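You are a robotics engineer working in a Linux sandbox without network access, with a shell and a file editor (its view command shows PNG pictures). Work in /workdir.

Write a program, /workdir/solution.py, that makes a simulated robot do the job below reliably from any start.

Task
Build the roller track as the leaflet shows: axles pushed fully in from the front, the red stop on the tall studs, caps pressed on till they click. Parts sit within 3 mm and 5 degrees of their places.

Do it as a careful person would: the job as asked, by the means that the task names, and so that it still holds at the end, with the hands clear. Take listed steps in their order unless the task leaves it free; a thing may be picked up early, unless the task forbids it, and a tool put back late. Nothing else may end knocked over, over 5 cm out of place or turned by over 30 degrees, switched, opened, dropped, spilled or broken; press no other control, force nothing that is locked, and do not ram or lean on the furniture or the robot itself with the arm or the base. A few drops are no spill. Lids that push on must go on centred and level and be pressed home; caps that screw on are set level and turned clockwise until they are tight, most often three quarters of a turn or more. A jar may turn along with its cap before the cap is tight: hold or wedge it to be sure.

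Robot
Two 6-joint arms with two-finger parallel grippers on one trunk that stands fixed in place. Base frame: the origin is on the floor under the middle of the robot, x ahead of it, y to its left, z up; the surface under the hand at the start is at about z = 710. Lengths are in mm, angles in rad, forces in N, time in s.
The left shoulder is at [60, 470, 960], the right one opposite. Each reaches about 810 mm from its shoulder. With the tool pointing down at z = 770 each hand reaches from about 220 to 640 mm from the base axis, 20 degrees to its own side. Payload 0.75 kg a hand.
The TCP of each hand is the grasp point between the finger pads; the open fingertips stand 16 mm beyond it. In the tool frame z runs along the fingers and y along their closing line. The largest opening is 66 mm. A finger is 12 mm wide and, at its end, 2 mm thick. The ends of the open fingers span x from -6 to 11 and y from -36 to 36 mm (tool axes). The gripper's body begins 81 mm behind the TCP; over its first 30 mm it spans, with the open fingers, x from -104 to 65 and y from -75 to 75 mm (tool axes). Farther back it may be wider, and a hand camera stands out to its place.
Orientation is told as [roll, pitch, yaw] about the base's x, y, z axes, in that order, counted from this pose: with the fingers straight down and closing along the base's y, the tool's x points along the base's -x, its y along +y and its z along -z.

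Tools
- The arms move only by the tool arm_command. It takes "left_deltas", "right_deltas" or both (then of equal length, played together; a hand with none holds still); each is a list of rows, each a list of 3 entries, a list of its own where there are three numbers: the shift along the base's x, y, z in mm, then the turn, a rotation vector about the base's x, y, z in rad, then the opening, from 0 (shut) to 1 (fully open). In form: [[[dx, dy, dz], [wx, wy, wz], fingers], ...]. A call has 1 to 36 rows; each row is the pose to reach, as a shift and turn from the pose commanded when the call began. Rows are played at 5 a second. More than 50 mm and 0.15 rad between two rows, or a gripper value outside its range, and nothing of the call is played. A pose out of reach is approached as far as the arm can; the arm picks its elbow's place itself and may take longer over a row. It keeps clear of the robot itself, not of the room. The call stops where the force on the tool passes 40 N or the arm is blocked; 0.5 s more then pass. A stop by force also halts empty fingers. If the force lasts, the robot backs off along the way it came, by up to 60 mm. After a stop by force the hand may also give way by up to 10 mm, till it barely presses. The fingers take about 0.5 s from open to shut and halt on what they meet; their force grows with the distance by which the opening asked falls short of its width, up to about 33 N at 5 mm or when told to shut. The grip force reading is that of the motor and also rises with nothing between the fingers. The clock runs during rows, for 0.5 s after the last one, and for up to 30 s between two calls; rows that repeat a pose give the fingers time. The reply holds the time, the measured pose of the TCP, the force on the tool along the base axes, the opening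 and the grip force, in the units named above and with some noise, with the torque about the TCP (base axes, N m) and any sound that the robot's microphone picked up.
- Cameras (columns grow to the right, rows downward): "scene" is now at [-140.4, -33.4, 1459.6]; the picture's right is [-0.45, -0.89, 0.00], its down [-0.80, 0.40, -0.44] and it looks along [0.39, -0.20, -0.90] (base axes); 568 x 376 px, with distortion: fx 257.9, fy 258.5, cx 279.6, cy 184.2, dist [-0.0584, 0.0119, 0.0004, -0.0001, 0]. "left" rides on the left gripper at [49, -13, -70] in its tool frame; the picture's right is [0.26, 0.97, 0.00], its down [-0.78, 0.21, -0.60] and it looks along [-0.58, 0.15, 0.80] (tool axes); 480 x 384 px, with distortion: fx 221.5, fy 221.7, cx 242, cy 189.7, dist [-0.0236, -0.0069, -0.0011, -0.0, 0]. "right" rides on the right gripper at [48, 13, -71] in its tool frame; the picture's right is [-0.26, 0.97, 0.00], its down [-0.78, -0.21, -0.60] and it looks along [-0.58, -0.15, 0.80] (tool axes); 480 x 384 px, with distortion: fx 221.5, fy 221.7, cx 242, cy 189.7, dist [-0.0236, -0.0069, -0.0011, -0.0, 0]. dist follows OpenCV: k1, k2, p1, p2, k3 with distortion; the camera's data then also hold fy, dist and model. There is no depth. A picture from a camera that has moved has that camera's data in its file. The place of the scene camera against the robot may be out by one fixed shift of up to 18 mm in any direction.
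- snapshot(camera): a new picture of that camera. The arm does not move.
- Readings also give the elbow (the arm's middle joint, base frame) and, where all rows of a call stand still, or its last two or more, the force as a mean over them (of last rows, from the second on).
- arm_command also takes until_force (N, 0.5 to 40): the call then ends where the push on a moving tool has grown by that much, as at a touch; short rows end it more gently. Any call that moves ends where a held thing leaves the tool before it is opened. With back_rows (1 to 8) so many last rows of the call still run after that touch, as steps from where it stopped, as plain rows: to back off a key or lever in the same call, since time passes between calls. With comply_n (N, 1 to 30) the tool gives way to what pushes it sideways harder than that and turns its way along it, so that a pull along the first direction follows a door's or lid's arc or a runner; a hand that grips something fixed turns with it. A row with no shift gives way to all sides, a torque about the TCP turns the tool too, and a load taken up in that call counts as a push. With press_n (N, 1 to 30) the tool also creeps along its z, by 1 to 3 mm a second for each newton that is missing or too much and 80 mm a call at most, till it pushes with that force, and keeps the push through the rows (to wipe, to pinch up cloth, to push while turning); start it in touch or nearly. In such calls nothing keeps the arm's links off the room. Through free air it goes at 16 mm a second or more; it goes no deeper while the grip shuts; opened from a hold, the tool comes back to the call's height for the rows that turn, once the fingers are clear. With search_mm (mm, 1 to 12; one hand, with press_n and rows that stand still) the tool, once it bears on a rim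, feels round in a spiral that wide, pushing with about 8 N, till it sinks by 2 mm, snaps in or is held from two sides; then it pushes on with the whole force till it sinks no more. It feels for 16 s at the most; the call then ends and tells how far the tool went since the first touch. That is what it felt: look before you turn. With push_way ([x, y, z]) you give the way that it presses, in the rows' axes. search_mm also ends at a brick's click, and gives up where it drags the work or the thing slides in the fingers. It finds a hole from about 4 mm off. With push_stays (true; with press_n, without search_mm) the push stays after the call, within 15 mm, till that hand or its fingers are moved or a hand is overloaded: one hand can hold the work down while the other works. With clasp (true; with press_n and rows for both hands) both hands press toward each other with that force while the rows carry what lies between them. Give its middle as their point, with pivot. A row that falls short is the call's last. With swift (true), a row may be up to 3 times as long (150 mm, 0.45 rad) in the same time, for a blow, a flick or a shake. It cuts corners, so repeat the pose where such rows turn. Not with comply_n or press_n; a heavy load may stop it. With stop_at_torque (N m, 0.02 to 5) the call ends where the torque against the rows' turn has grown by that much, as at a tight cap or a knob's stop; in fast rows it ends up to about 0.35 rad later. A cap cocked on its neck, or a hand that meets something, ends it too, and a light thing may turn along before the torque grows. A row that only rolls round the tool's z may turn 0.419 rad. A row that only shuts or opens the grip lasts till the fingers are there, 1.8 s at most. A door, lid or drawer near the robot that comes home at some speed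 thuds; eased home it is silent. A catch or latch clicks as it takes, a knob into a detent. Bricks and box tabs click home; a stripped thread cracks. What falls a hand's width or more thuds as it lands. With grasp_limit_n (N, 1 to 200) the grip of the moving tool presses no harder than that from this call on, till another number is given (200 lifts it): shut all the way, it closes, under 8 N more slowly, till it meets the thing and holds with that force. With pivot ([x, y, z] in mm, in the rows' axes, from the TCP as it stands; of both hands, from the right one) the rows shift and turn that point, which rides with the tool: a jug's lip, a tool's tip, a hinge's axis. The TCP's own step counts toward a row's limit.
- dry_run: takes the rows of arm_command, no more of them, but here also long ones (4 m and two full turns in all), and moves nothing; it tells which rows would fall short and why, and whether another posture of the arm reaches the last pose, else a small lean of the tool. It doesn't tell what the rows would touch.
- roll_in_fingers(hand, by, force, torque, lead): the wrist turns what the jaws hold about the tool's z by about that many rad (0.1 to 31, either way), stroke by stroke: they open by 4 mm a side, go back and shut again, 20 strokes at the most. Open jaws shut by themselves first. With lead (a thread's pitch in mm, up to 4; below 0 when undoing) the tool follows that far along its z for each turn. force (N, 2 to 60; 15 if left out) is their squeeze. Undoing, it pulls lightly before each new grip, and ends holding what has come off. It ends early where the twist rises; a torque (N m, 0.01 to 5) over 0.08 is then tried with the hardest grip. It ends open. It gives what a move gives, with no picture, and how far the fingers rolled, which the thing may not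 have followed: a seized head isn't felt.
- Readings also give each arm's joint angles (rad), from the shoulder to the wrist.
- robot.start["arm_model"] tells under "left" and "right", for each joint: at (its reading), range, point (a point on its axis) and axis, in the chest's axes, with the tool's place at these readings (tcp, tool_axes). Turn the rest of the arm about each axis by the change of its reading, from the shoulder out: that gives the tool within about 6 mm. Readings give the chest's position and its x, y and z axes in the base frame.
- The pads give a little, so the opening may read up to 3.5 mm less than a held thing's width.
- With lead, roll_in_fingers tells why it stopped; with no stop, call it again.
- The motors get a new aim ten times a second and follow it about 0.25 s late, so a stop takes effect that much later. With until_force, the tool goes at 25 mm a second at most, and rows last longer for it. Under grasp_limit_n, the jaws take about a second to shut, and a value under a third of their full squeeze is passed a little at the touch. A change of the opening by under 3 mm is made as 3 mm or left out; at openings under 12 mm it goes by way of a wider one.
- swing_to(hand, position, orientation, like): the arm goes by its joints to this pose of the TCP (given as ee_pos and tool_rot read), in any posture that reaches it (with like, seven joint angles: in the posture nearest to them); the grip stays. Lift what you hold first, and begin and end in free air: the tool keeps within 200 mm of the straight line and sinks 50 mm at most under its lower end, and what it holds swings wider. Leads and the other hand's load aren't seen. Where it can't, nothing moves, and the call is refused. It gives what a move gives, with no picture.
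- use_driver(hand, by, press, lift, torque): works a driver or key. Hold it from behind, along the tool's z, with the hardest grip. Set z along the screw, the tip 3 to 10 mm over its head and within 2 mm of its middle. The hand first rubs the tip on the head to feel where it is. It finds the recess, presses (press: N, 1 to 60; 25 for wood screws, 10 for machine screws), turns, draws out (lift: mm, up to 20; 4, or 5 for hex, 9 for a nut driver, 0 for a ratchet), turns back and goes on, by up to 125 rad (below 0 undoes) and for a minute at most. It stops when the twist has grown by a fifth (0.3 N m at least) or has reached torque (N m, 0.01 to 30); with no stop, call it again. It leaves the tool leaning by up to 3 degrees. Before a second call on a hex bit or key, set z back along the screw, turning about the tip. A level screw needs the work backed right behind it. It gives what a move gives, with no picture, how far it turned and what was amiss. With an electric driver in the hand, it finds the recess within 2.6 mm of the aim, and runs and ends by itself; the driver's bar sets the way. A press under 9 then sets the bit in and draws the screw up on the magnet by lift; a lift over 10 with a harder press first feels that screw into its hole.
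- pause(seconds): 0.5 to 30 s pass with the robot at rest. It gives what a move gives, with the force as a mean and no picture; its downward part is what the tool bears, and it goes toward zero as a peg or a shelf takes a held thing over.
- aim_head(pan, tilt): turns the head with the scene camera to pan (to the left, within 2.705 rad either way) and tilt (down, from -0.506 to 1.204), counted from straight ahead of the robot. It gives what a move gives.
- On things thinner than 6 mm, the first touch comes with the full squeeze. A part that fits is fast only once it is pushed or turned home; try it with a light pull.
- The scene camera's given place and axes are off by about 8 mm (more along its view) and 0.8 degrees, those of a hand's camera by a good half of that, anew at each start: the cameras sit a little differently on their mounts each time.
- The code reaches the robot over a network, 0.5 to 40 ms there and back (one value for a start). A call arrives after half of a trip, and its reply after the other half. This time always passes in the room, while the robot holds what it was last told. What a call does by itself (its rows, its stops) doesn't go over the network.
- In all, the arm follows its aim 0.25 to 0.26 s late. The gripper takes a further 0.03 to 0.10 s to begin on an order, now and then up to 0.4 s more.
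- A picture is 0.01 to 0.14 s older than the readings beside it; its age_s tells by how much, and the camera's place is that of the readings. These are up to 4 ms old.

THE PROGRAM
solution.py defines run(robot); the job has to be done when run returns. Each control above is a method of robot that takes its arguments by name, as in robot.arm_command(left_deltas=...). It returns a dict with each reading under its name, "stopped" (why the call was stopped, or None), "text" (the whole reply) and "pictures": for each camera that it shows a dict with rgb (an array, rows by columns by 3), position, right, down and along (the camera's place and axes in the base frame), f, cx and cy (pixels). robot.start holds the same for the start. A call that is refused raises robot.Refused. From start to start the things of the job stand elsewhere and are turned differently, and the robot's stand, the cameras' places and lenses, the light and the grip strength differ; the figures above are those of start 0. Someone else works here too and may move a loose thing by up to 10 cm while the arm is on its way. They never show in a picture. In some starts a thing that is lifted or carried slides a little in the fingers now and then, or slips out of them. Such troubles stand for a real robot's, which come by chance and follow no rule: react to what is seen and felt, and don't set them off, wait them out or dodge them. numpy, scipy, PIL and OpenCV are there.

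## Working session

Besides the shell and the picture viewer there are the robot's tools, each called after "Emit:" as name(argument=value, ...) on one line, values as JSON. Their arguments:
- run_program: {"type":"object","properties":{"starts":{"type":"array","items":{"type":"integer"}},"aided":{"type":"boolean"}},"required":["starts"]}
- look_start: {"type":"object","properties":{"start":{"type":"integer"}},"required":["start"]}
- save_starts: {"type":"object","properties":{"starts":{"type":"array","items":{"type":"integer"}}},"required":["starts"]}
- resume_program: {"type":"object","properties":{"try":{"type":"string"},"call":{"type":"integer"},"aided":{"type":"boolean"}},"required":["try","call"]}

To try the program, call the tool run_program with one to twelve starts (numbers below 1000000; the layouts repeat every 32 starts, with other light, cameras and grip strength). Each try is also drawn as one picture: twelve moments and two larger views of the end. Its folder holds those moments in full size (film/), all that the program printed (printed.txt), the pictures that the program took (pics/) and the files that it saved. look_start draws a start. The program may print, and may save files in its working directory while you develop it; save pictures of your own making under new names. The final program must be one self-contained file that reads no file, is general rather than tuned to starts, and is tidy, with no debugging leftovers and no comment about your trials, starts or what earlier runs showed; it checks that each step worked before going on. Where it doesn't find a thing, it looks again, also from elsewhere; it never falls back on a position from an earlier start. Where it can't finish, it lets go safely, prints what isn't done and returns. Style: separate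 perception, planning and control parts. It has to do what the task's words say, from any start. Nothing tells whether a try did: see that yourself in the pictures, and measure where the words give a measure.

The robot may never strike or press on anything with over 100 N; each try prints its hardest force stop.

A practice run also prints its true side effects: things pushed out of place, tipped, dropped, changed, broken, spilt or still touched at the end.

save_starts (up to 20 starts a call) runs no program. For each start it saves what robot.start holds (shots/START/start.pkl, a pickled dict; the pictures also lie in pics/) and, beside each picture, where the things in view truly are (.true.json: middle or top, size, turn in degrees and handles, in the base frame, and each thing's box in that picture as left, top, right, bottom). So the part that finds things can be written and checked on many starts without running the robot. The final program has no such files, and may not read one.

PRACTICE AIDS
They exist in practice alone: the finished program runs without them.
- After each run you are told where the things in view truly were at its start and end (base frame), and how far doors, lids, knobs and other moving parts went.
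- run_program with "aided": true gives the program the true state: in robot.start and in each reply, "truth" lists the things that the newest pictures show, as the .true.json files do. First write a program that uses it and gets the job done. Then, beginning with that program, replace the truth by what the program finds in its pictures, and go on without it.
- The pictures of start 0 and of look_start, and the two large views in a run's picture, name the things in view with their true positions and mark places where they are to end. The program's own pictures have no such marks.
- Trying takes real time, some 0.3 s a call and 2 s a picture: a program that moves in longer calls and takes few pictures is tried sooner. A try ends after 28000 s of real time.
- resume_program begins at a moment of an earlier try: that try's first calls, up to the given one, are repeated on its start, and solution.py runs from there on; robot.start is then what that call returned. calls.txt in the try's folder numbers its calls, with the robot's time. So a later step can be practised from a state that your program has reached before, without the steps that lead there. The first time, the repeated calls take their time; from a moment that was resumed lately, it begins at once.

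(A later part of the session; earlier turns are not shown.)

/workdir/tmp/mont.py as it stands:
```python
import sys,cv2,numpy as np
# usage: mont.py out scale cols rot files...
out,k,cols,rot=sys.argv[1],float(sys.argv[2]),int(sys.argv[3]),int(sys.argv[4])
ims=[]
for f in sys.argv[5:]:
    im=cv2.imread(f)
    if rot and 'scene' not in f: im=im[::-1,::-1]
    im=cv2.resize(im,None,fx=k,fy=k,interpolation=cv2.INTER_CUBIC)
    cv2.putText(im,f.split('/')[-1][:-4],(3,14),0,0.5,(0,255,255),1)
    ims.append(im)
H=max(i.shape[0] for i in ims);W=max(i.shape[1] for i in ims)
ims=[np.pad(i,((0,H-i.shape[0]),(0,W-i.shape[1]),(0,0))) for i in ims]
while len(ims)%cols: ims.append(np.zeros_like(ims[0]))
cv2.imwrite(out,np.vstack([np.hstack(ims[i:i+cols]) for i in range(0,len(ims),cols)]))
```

View /workdir/runs/020_start14/film.png

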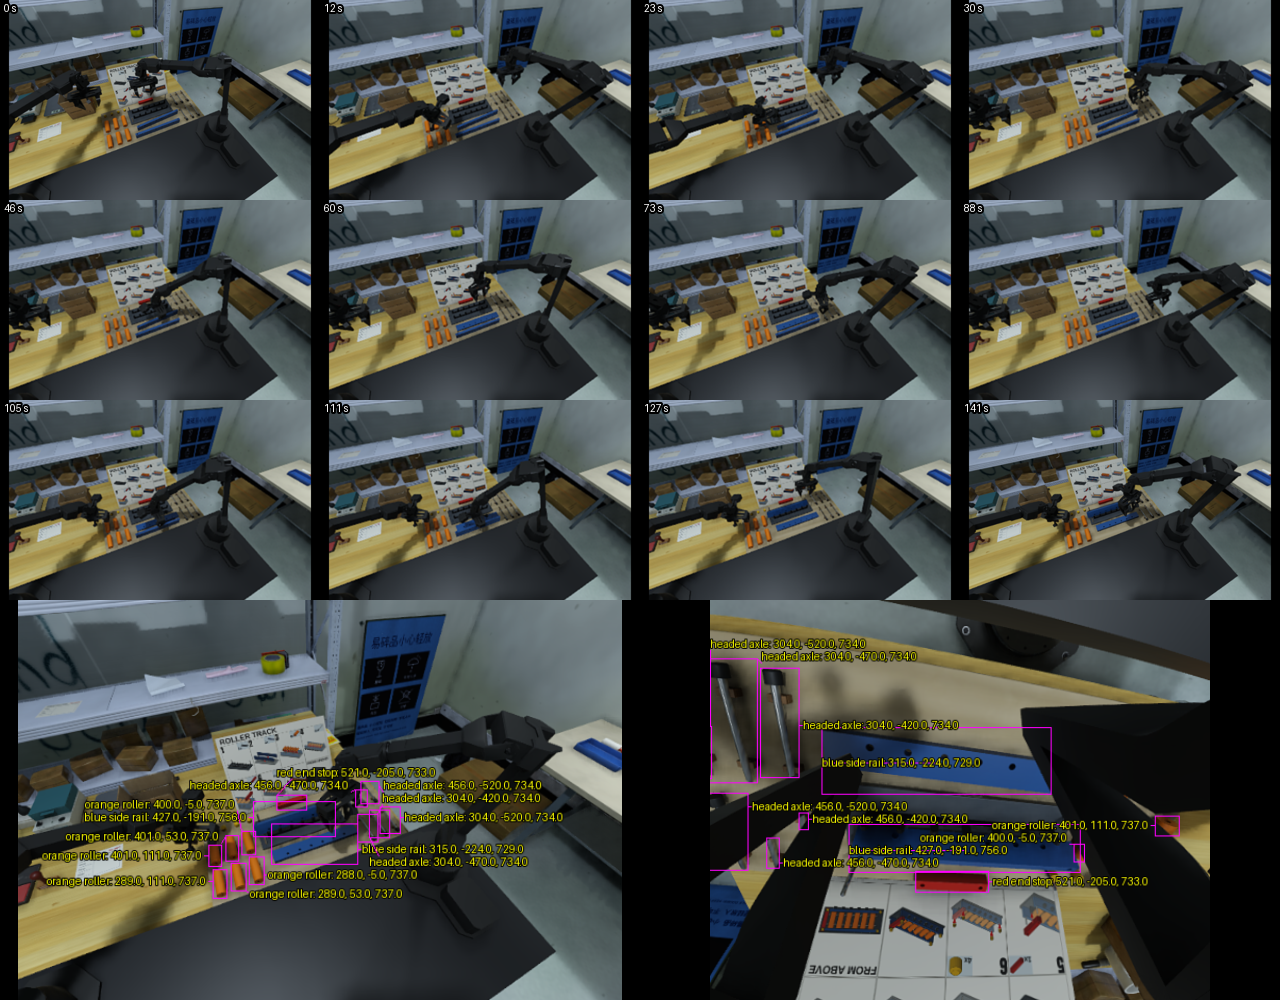

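```bash
cd /workdir; cat > tmp/lg.sh <<'E'
#!/bin/bash
# lg.sh run from to
awk -v a=$2 -v b=$3 '$1+0>=a && $1+0<=b && $1 ~ /^[0-9]+$/' runs/$1/log.txt | grep -v TEXT | sed 's/ q \[[^]]*\]//; s/  */ /g; s/\[ /[/g; s/look [0-9.]*s/look/' | cut -c1-${4:-170}
E
chmod +x tmp/lg.sh; tmp/lg.sh 020_start7 172 178 | head -12; echo; tmp/lg.sh 020_start19 300 306 | head -12; echo;  tmp/lg.sh 020_start3 168 190; echo; tmp/lg.sh 020_start21 62 69 | head -14
```

```text
 172 202.3 look kit 502/0.77 r [0.8 -0.1 0.4 0.1 -0. -0.1]
 172 202.3 close 140/0.80 [0.3 0. -0.1]
 173 203.3 move r 1 miss [-0.3 0.5 -1. -0.2 0.2 -0.4] F [-3.5, -6.4, 3.3] w 45.8
 174 203.3 look kit 487/0.76 r [0.2 0.2 0.3 0. -0.1 0. ]
 174 203.3 close 152/0.74 [-0.1 0.8 -0.7]
 176 206.1 move r 3 miss [-0.6 0.3 0.9 -0. 0. 0.1] F [4.0, 6.8, -3.8] w 25.5
 177 206.1 look kit 402/0.79 r [0. -0.2 -0.5 0. -0. 0. ] roller [-2. 0. -9.6 -0. 1.8 -0.4] 157/0.75
 177 206.1 TROUBLE 0 there is no place to put the roller down
 177 206.1 TROUBLE 1 there is no place to put the roller down
 177 206.1 TROUBLE 2 there is no place to put the roller down
 177 206.1 TROUBLE 3 there is no place to put the roller down
 177 206.1 TROUBLE 4 there is no place to put the roller down

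 300 357.4 move r 3 miss [-0.9 -1.5 -1.2 -0. 0.1 -0.3] F [-4.2, -9.0, 2.3] w 45.9
 301 357.4 look kit 376/0.92 r [-0.3 0.5 -0. 0.1 -0.1 0.1]
 301 357.4 close 162/0.85 [-1.1 -1. -1.3]
 302 358.2 move r 1 miss [0. 0.8 0.6 0.3 -0.3 0. ] F [-5.1, -10.1, 3.1] w 45.9
 303 358.2 look kit 377/0.93 r [-0.6 -0.2 -0.2 0. 0. -0. ]
 303 358.2 close 161/0.85 [-0.6 0.6 0.4]
 305 362.6 move r 3 miss [-0.6 -1.2 -0.8 -0.4 0.1 0.1] F [5.0, 11.0, -3.6] w 28.0
 306 362.6 look kit 363/0.82 r [0.2 0.5 -0.6 0. -0.1 -0. ] roller [2.1 -0.1 -3. -0.5 -0.4 0.4] 158/0.75
 306 362.6 TROUBLE 0 there is no place to put the roller down
 306 362.6 TROUBLE 1 there is no place to put the roller down
 306 362.6 TROUBLE 2 there is no place to put the roller down
 306 362.6 TROUBLE 3 there is no place to put the roller down

 169 194.0 look kit 1221/0.66 l [-0.3 -0.1 0.2 0. 0. -0. ] r [0.6 -0.3 -1.2 -0.1 -0.1 -0.1] roller [-0.4 -0. 0.1 -0. -0. 0.1] 132/0.22
 169 194.0 relocate roller 132 0.22 -> 131 0.25 score 0.44 [-4.6 -0.1 -4.5] [-0.1 0.7 -0.1]
 170 196.3 move r 1 miss [1.6 -0.2 0.6 -0.2 -0.3 0.2] F [-3.8, -2.7, 1.8] w 28.1
 172 196.3 look kit 1205/0.66 l [-0. 0.2 -0. 0.2 -0. 0. ] r [-0.9 -0.1 0.8 -0. 0.1 -0.1] roller [-0.6 -0. 0.2 0.1 0. 0.2] 125/0.22
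 172 196.3 relocate roller 125 0.22 -> 135 0.16 score 0.41 [-4.4 0.1 -10.4] [-0.1 -29.7 0.3]
 172 196.3 keys [0.7 -0.4 1.3 0.7 -0.2 1.5]
 173 197.6 move r 1 miss [0.6 -0.3 -0.4 0. 0. 0. ] F [-0.1, 0.5, 3.4] w 28.1
 175 197.6 look kit 1206/0.60 l [-0. -0.1 0.2 0. -0. -0. ] r [-0. 0.1 -0.3 -0. -0. 0.1] roller [-0.4 -0.1 0.1 -0. -0.1 0.2] 133/0.21
 175 197.6 relocate roller 133 0.21 -> 137 0.38 score 0.36 [-4.9 -0. 1.7] [-0. 2.6 0.1]
 175 197.6 keys [0.6 -0.3 -0.7 0.6 -0.1 -0.7]
 176 202.7 move r 20 miss [0.2 0.1 0.8 -0.1 -0.2 -0. ] F [1.4, 0.2, 5.3] w 26.6
 178 202.7 look kit 1135/0.63 l [-0. -0. 0.2 -0. -0. -0. ] r [0.1 -0. 0.5 0. 0. -0. ] roller [-0.2 -0.4 0.3 -0.1 -1.3 -0.6] 130/0.11
 178 202.7 relocate roller 130 0.11 -> 105 0.09 score 0.47 [0.5 -0.1 8.3] [-0. -12.4 -0.1]
 178 202.7 keys [0.4 0.2 1.2 0.4 0.1 1.4]
 178 202.7 keys [0.4 0.2 23. 0.4 0.1 23.2]
 179 204.3 move r 3 miss [2. 1.5 9. 0.2 -0.9 -0.3] F [-3.6, -0.4, 12.2] w 26.1
 181 204.3 look kit 997/0.59 l [0. 0.1 0.2 -0. -0. -0. ] r [0.1 0.1 -0. 0. -0.1 -0. ] roller [-0.7 -0.3 1.5 -0.1 -1.7 -0.4] 129/0.07
 181 204.3 relocate roller 129 0.07 -> 62 0.08 score 0.51 [-15.5 -0.1 13.3] [-0. 14.4 -0. ]
 181 204.3 keys [2.2 2. 11.1 2.2 1.4 12.5]
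 182 205.7 move r 2 miss [2.5 1.8 11.1 0.2 -1.1 -0.2] F [-4.9, 1.0, 21.0] w 25.9
 184 205.7 look kit 1007/0.58 l [-0.1 0. 0.1 -0. -0. -0. ] r [-0.2 0. 0.3 -0. -0. 0. ] roller [-0.8 -0.3 1.5 -0.1 -2.4 -0.5] 127/0.06
 184 205.7 relocate roller 127 0.06 -> 79 0.04 score 0.49 [-14.5 -0. 3.5] [-0. 10.9 -0. ]
 184 205.7 keys [2.3 1.8 10.9 2.3 1.8 12.5]
 185 207.1 move r 2 miss [3.5 3. 12.8 0.4 -1.3 0.1] F [-12.3, -4.8, 17.6] w 25.9
 187 207.1 look kit 989/0.59 l [0. 0. 0.1 -0. -0. -0. ] r [-0.5 -0.7 -0.8 -0. 0. -0.1] roller [-0.6 -0.2 0.6 -0.1 -1.2 -0.3] 128/0.05
 187 207.1 relocate roller 128 0.05 -> 106 0.06 score 0.46 [-17.6 -0.1 9.3] [-0.1 8.3 -0.1]
 187 207.1 keys [3.1 2.3 11. 3.1 2.4 12.7]
 187 207.1 keys [3.1 2.3 11. 3.1 2.4 12.7]
 188 209.1 move r 4 miss [-0.4 0. 0.2 -0. 0.3 0.2] F [-0.9, 0.0, -4.1] w 25.9
 188 209.1 TROUBLE 0 the roller would not go down
 189 210.0 move r 1 miss [0.4 0.4 2.6 -0. 0. -0.2] F [-1.4, -0.6, -3.3] w 25.9

 62 74.9 move r 1 miss [-1.7 -1.1 -8.3 -0.1 0.5 0. ] F [-9.8, -4.8, -6.4] w 13.3
 64 74.9 look kit 1839/0.84 l [-0.5 0.2 -0.8 0.1 0.1 0.1] r [0.4 -0.3 0.1 0. 0. -0.1] rail [0.8 0.3 0.5 -0.5 2.3 -0.4] 337/0.83
 64 74.9 keys [-0.9 0.6 -14. -1.4 0.4 -2.5]
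 65 78.4 STOPPED arm_command stopped in row 11 (right hand): the held thing left the tool; the commanded pose is now the measured one
 65 78.4 TROUBLE 0 the rail slipped out of the fingers
 67 86.5 move r 30 miss [4.8 2.2 18.5 0.4 1.4 0.9] F [6.8, 3.3, -0.3] w 65.8
 69 87.3 look kit 835/0.58 r [-1.8 1.6 -0.7 -0.3 -0.1 0.3]
 69 87.3 seek rail [56.8 78.6 21.2] 0.4
 69 87.3 rail [56.4 77.2 21.2] 93 0.66
 69 87.3 direct 40 None
 69 87.3 TROUBLE 1 no rail can be brought to its place
 69 87.3 direct 40 None
 69 87.3 TROUBLE 2 no rail can be brought to its place
 69 87.3 direct 40 None
```

```bash
cd /workdir; python3 tmp/mont.py tmp/m1.jpg 0.9 2 0 runs/020_start7/fit/0174.jpg runs/020_start7/fit/0177.jpg; python3 tmp/mont.py tmp/m2.jpg 0.9 1 0  runs/020_start3/fit/0175.jpg runs/020_start3/fit/0181.jpg;  python3 tmp/mont.py tmp/m.jpg 1 1 0 tmp/m1.jpg tmp/m2.jpg; tmp/lg.sh 020_start3 140 168 | grep -E "roller|direct|relay|w 2" | cut -c1-200
```

```text
 140 164.1 look kit 1223/0.76 l [0. 0. 0.1 -0. 0. 0. ] r [0.2 0. 0.5 0. -0.1 -0. ] roller [0. 0. -0. 0. 0. 0.] 160/0.57
 141 168.9 move r 20 miss [-1.1 -0.1 -1.4 -0.2 0.2 -0.1] F [0.2, -0.8, 2.2] w 28.9
 143 168.9 look kit 996/0.73 l [-0.1 -0. 0.2 -0. -0. 0. ] r [-0.2 -0.2 -0.6 -0. 0.1 -0.1] roller [-0. 0. 0.1 -0. 0.1 0. ] 136/0.46
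 144 170.2 move r 3 miss [-0.7 0. -1.2 -0.1 0.1 0. ] F [1.5, 0.8, 1.3] w 28.8
 146 170.2 look kit 975/0.70 l [-0.1 -0.1 0. 0. 0. 0. ] r [0.3 0.2 0.6 -0. -0.1 0. ] roller [-0. -0. -0. 0. -0.2 -0.1] 100/0.43
 147 171.2 move r 1 miss [0.5 -0. 0.6 0.2 -0.1 0.1] F [-4.9, -1.0, 2.3] w 28.9
 149 171.2 look kit 950/0.70 l [0.3 -0.2 0.4 -0.1 -0.1 0. ] r [-0.6 0. -0.6 -0. 0. 0.1] roller [0.1 -0. 0. -0. -0.2 -0.1] 99/0.41
 154 174.9 placed roller 96/0.60 0.8 0.7
 155 176.2 == checkpoint roller; resume call 155 cpu 30
 155 176.2 === step 4 roller [-63.]
 155 176.2 direct 7.663487481486093 right
 157 183.4 target roller 120/0.72 [0.1 -0. -0.1]
 159 184.6 target roller 138/0.67 [0.1 0.1 -0. ]
 165 189.0 move r 3 miss [-0.3 -0.9 -2.1 -0.1 0. 0.1] F [3.1, 6.1, -3.8] w 28.1
 166 189.0 look kit 393/0.68 r [-0.3 0.4 1. 0.1 -0. 0. ] roller [1. 0.2 -5.1 0.4 -3. 0. ] 155/0.45
 167 194.0 move r 20 miss [-0.6 0.2 -0.5 -0.2 -0.1 0.3] F [-4.7, -2.6, 0.8] w 28.1
```

View /workdir/tmp/m.jpg

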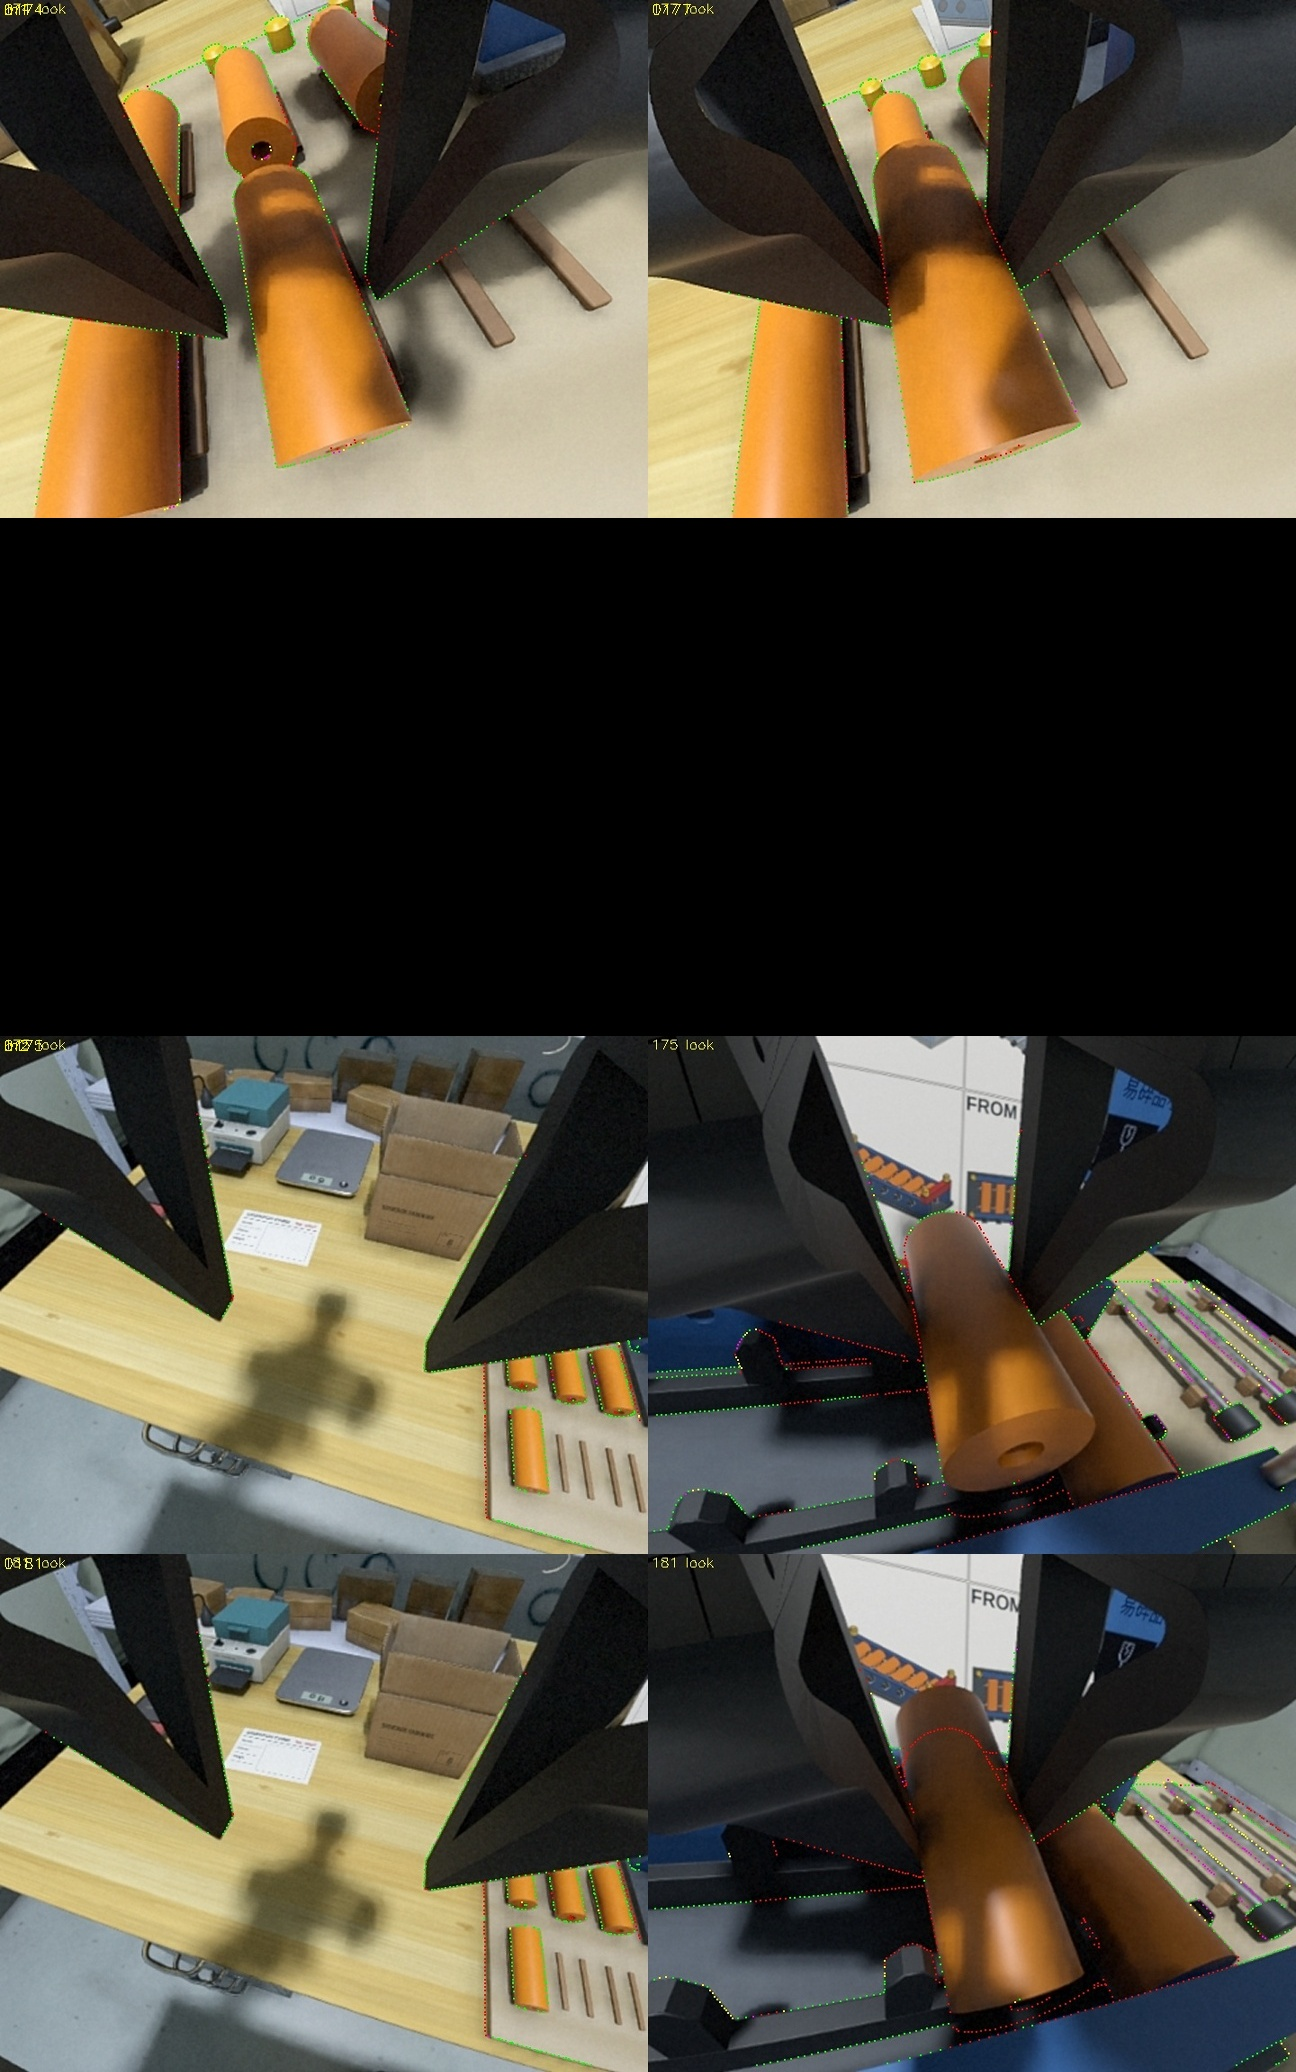

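```bash
cd /workdir; ls; wc -l src/* dev/*.py; cat solution.py
```

```text
dev
pics
runs
shots
solution.py
src
start0
tmp
      0 src/__pycache__
     64 src/a_math.py
    108 src/b_solids.py
     89 src/c_model.py
    329 src/d_vision.py
     77 src/e_chain.py
     72 src/f_hand.py
    279 src/g_scene.py
    111 src/h_space.py
    150 src/i_plan.py
    123 src/j_arm.py
    195 src/k_robot.py
    242 src/l_job.py
    121 dev/harness.py
     34 dev/kin0.py
     17 dev/viz.py
   2011 total
import sys;sys.path[:0]=['/workdir/src','/workdir/dev']
from harness import *
from l_job import *
def run(robot): main(robot, lambda r: steps(r, Job))wc: src/__pycache__: Is a directory
```

```bash
cd /workdir; cat src/a_math.py src/b_solids.py src/c_model.py
```

```text
from collections import namedtuple
from itertools import product, takewhile

import cv2
import numpy as np
from scipy.linalg import block_diag
from scipy.spatial import ConvexHull, cKDTree
from scipy.spatial.transform import Rotation

cv2.setNumThreads(1)
X, Y, Z = np.eye(3)
DEG = np.pi / 180


def norm(v):
    return float(np.linalg.norm(v))


def unit(v):
    return np.asarray(v, float) / norm(v)


def rot(w):
    """Rotation matrix of a rotation vector."""
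    return cv2.Rodrigues(np.asarray(w, float))[0]


def rotvec(r):
    return Rotation.from_matrix(r).as_rotvec()


def pose(p=(0, 0, 0), r=None):
    t = np.eye(4)
    t[:3, 3] = p
    if r is not None:
        t[:3, :3] = r
    return t


def inv(t):
    return pose(-t[:3, 3] @ t[:3, :3], t[:3, :3].T)


def apply(t, points):
    return np.asarray(points, float) @ t[:3, :3].T + t[:3, 3]


def nudged(t, step):
    """The pose shifted by step[:3] and turned about its own origin by step[3:], in its parent's axes."""
    return pose(t[:3, 3] + step[:3], rot(step[3:]) @ t[:3, :3])


def shifted(t, shift):
    return pose(t[:3, 3] + shift, t[:3, :3])


def gap(goal, t):
    """The step for which nudged(t, step) is the goal."""
    return np.r_[goal[:3, 3] - t[:3, 3], rotvec(goal[:3, :3] @ t[:3, :3].T)]


def spread(mm, deg):
    """Covariance of a pose from its standard deviations."""
    return np.diag(np.r_[np.ones(3) * mm, np.ones(3) * deg * DEG] ** 2)
from a_math import *


class Solid:
    """A convex piece of one colour, with points sampled along its edges."""

    def __init__(self, corners, colour, traced=True):
        self.corners = np.array(corners, float)
        self.colour, self.traced = colour, traced
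        hull = ConvexHull(self.corners)
        planes, face = np.unique(hull.equations.round(4) + 0.0, axis=0, return_inverse=True)
        self.normals, self.offsets = planes[:, :3], planes[:, 3]
        self.low, self.high = self.corners.min(0), self.corners.max(0)
        self.centre = (self.low + self.high) / 2
        self.radius = np.linalg.norm(self.corners - self.centre, axis=1).max()
        points, tangents, faces = [], [], []
        for i, j, k in ((i, j, k) for i, near in enumerate(hull.neighbors) for k, j in enumerate(near) if j > i):
            if self.normals[face[i]] @ self.normals[face[j]] > 0.9999:
                continue
            a, b = self.corners[np.delete(hull.simplices[i], k)]
            n = int(norm(b - a) / 1.5) + 1
            points += [a + (b - a) * (s + 0.5) / n for s in range(n)]
            tangents += [unit(b - a)] * n
            faces += [(face[i], face[j])] * n
        self.points, self.tangents, self.faces = np.array(points), np.array(tangents), np.array(faces)
        first, second = self.normals[self.faces[:, 0]], self.normals[self.faces[:, 1]]
        self.outward = first + second
        self.sharp = (first * second).sum(1) < 0.3

    def outline(self, eye):
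        """Indices of the edge points seen from the eye, and which of them are creases."""
        facing = (self.normals @ eye + self.offsets > 0)[self.faces]
        crease = facing.all(1) & self.sharp
        seen = np.flatnonzero((facing[:, 0] != facing[:, 1]) | crease)
        return seen, crease[seen]

    def hit(self, eye, rays):
        """Indices of the unit rays that come near the solid, and the distance to it along each (infinite: a miss)."""
        to_centre = self.centre - eye
        tangent = to_centre @ to_centre - self.radius ** 2
        near = np.flatnonzero(rays @ to_centre > (tangent ** 0.5 if tangent > 0 else -np.inf))
        if not len(near):
            return near, near
        slope = self.normals @ rays[near].T
        t = -(self.normals @ eye + self.offsets)[:, None] / np.where(np.abs(slope) < 1e-9, 1e-9, slope)
        enter, leave = np.where(slope < 0, t, -np.inf).max(0), np.where(slope >= 0, t, np.inf).min(0)
        return near, np.where((enter < leave) & (enter > 0), enter, np.inf)

    def clearance(self, points):
        """How far each point lies outside the solid, at the least; negative inside."""
        beyond = np.linalg.norm(points - np.clip(points, self.low, self.high), axis=1)
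        return np.maximum((points @ self.normals.T + self.offsets).max(1), np.where(beyond > 0, beyond, -np.inf))

    def skin(self, spacing):
        """Points spread over the surface."""
        points = [self.corners]
        for a, b, c in self.corners[ConvexHull(self.corners).simplices]:
            n = int(max(norm(b - a), norm(c - a), norm(c - b)) * 3 / spacing) + 1
            u, v = np.mgrid[0:n + 1, 0:n + 1].reshape(2, -1, 1) / n
            points.append((a + u * (b - a) + v * (c - a))[(u + v)[:, 0] <= 1])
        points = np.vstack(points)
        outermost = points[np.argsort(-np.linalg.norm(points - self.corners.mean(0), axis=1))]
        return outermost[np.unique(outermost // spacing, axis=0, return_index=True)[1]]

    def shell(self, outward, spacing=None):
        """Points about so far outside the surface; some dozens unless their spacing is given."""
        scale = np.maximum(1 + 2 * outward / (self.high - self.low), 0.3)
        return self.centre + (self.skin(spacing or self.radius / 8 + 4) - self.centre) * scale


def box(xs, ys, zs, colour, traced=False):
    return Solid([(x, y, z) for x in xs for y in ys for z in zs], colour, traced)


def turned(axis, profile, centre, colour, traced=True):
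    """A round solid; the profile lists (place along the axis, radius)."""
    sides = 24 if max(r for _, r in profile) > 6 else 12
    u = unit(np.cross(axis, Z if abs(axis[2]) < 0.5 else X))
    angles = np.arange(sides) * 2 * np.pi / sides
    ring = (np.outer(np.cos(angles), u) + np.outer(np.sin(angles), np.cross(axis, u))) / np.sinc(1 / sides)
    return Solid(np.vstack([ring * r + axis * s for s, r in profile]) + centre, colour, traced)


def hole(normal, radius, centre):
    """The dark mouth of a hole, as a thin disc on a face."""
    return turned(normal, [(-0.05, radius), (0.05, radius)], centre, "hole")


class Frame:
    """A rigid thing. Its pose in its parent is known to within cov; with no cov it is taken as exact."""

    def __init__(self, local, cov=None, parent=None, solids=()):
        self.local, self.cov, self.parent, self.solids = local, cov, parent, solids

    @property
    def world(self):
        return self.local if self.parent is None else self.parent.world @ self.local

    @property
    def lineage(self):
        return [self] + (self.parent.lineage if self.parent else [])

    def freedom(self):
        """The frame that this estimate places, and how a step of the estimate moves that frame."""
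        return self, np.eye(6)

    def nudge(self, step):
        self.local = nudged(self.local, step)
from b_solids import *

# The kit's frame has its origin on the board under the middle of the base plate; x to the back, y to the left.
TABLE_TOP, PLATE_TOP, RAIL_TOP, STOP_TOP = -12, 12, 54, 76
STUD_X, STUD_Y, STUD_OVERHANG = 48, 143.1, 10.2
SLOTS = (np.arange(6) - 2.5) * 42
AXLE_HEIGHT = 42.2
BOARD = box((-204.6, 119.2), (-350, 350), (TABLE_TOP, 0), "board", True)
RUNNERS = [pose((x, y, 15)) for x in (-129.5, -17.5) for y in (200, 258, 316)]
SADDLES = [pose((x, y, 12.3)) for x in (-114, 38) for y in (-215, -265, -315)]
# The fingers in the tool's frame: the x of their middle, the z of their ends, and their widest opening.
FINGER_X, FINGER_END, WIDEST = 3.5, 16, 66


def kit_solids():
    solids = [BOARD, box((-62, 62), (-159.5, 159.5), (0, PLATE_TOP), "plate", True)]
    for x in (-STUD_X, STUD_X):
        for y, top in ((STUD_Y, RAIL_TOP), (-STUD_Y, STOP_TOP)):
            solids.append(turned(Z, [(PLATE_TOP, 3), (top + STUD_OVERHANG, 3)], (x, y, 0), "steel", False))
    for x in (-24, 24):
        solids.append(box((x - 2.85, x + 2.85), (-131, 131), (PLATE_TOP, 25.8), "black", True))
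        for y in np.arange(-3, 4) * 42:
            solids.append(Solid([(x + a * 2.85, y + b * half, z) for a in (-1, 1) for b in (-1, 1)
                                 for half, z in ((5.05, 25.8), (5.05, 42.5), (1, 47.1))], "black"))
    for x, y, _ in (runner[:3, 3] for runner in RUNNERS):
        solids.append(box((x - 32, x + 32), (y - 13, y + 13), (0, 3.5), "wood"))
    for x, y, _ in (saddle[:3, 3] for saddle in SADDLES):
        solids += [box((x + at - 4, x + at + 4), (y - 9.5, y + 9.5), (0, 11), "wood") for at in (-35, 42)]
    return solids


def room_solids():
    """The table, the leaflet on its stand, and the back of the table, which the hands keep out of."""
    leaflet = [(x, y, z) for y in (-212, 212) for x, z in ((126, TABLE_TOP), (280, 256), (325, TABLE_TOP))]
    return [box((-400, 600), (-600, 900), (-60, TABLE_TOP), "other"), Solid(leaflet, "other", False),
            box((150, 600), (370, 900), (TABLE_TOP, 300), "other")]


def finger_solids(side):
    """One finger, with its pad at y = 0."""
    tip = [(x, y, FINGER_END) for x in (-4.9, 4.9) for y in (0, 1.8)]
    wedge = tip + [(19.5, 5, -33.6), (15.4, 24.5, -36), (-23.3, 5, -36), (-23.3, 20, -36)]
    knuckle = [(x, y, z) for y in (7, 23.5)
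               for x, z in ((17, -34), (27, -45), (28, -55), (22, -66), (16, -85), (-20, -85), (-24, -36))]
    return [Solid(np.multiply(corners, (1, side, 1)) + FINGER_X * X, "finger", corners is wedge)
            for corners in (wedge, knuckle)]


def hand_solids():
    """The slide that carries the fingers, the motor behind it, and the bracket."""
    return [box((-30, 32), (-75, 75), (-111, -81), "other"), box((-32, 32), (-32, 32), (-200, -111), "other"),
            box((-104, -32), (-34, 34), (-155, -100), "other")]


def camera_solid():
    return box((32, 66), (-24, 24), (-98, -66), "other")


class Kind:
    """A kind of part: its shape, how it rests, how it is gripped, and the points that have to line up with its seat."""

    def __init__(self, name, count, solids, rest, width, closing, grips, depth, keys, axis=None):
        self.name, self.count, self.solids, self.axis = name, count, solids, axis
        self.rest, self.width, self.length = rest, width, max((s.high - s.low).max() for s in solids)
        self.closing, self.grips, self.depth = closing, np.array(grips, float), depth
        self.keys = np.array(keys, float)
        self.filled = [solid for solid in solids if solid.colour != "hole"]
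        self.skin = np.vstack([solid.skin(8) for solid in self.filled])


RAIL = Kind("rail", 2, [box((-7, 7), (-155, 155), (-21, 21), "blue", True)]
            + [hole(Z, 3.5, (0, y, 21)) for y in (-STUD_Y, STUD_Y)]
            + [hole(X, 4, (x, y, AXLE_HEIGHT - PLATE_TOP - 21)) for x in (-7, 7) for y in SLOTS],
            rest=pose(21 * Z), width=14, closing=X, grips=[(0, 0, 10)], depth=12,
            keys=[(0, -STUD_Y, -21), (0, STUD_Y, -21)])
STOP = Kind("stop", 1, [box((-10, 10), (-59, 59), (-11, 11), "red", True)]
            + [hole(Z, 3.5, (0, y, 11)) for y in (-STUD_X, STUD_X)],
            rest=pose(11 * Z), width=20, closing=X, grips=[(0, y, 3) for y in (0, -20, 20, -35, 35)], depth=8,
            keys=[(0, -STUD_X, -11), (0, STUD_X, -11)])
ROLLER = Kind("roller", 6, [turned(X, [(-40, 15), (40, 15)], (0, 0, 0), "orange")]
              + [hole(X, 4.2, (x, 0, 0)) for x in (-40, 40)],
              rest=pose(15 * Z), width=30, closing=Y, grips=[(0, 0, 0)], depth=7, keys=[(-40, 0, 0), (40, 0, 0)], axis=X)
AXLE = Kind("axle", 6, [turned(X, [(-63.5, 8), (-51.4, 8)], (0, 0, 0), "black"),
                        turned(X, [(-51.4, 3.2), (60.5, 3.2), (62.5, 2.3), (63.5, 0.8)], (0, 0, 0), "steel")],
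            rest=pose(5.8 * Z, rot(2.45 * DEG * Y)), width=16, closing=Y, grips=[(-59, 0, 0)], depth=6,
            keys=[(63.5, 0, 0), (0, 0, 0)], axis=X)
CAP = Kind("cap", 4, [turned(Z, [(-8.5, 9), (6, 9), (8.5, 6.5)], (0, 0, 0), "yellow")],
           rest=pose(8.5 * Z), width=18, closing=Y, grips=[(0, 0, 1)], depth=5, keys=[(0, 0, -8.5)], axis=Z)
KINDS = (ROLLER, RAIL, STOP, CAP, AXLE)
```

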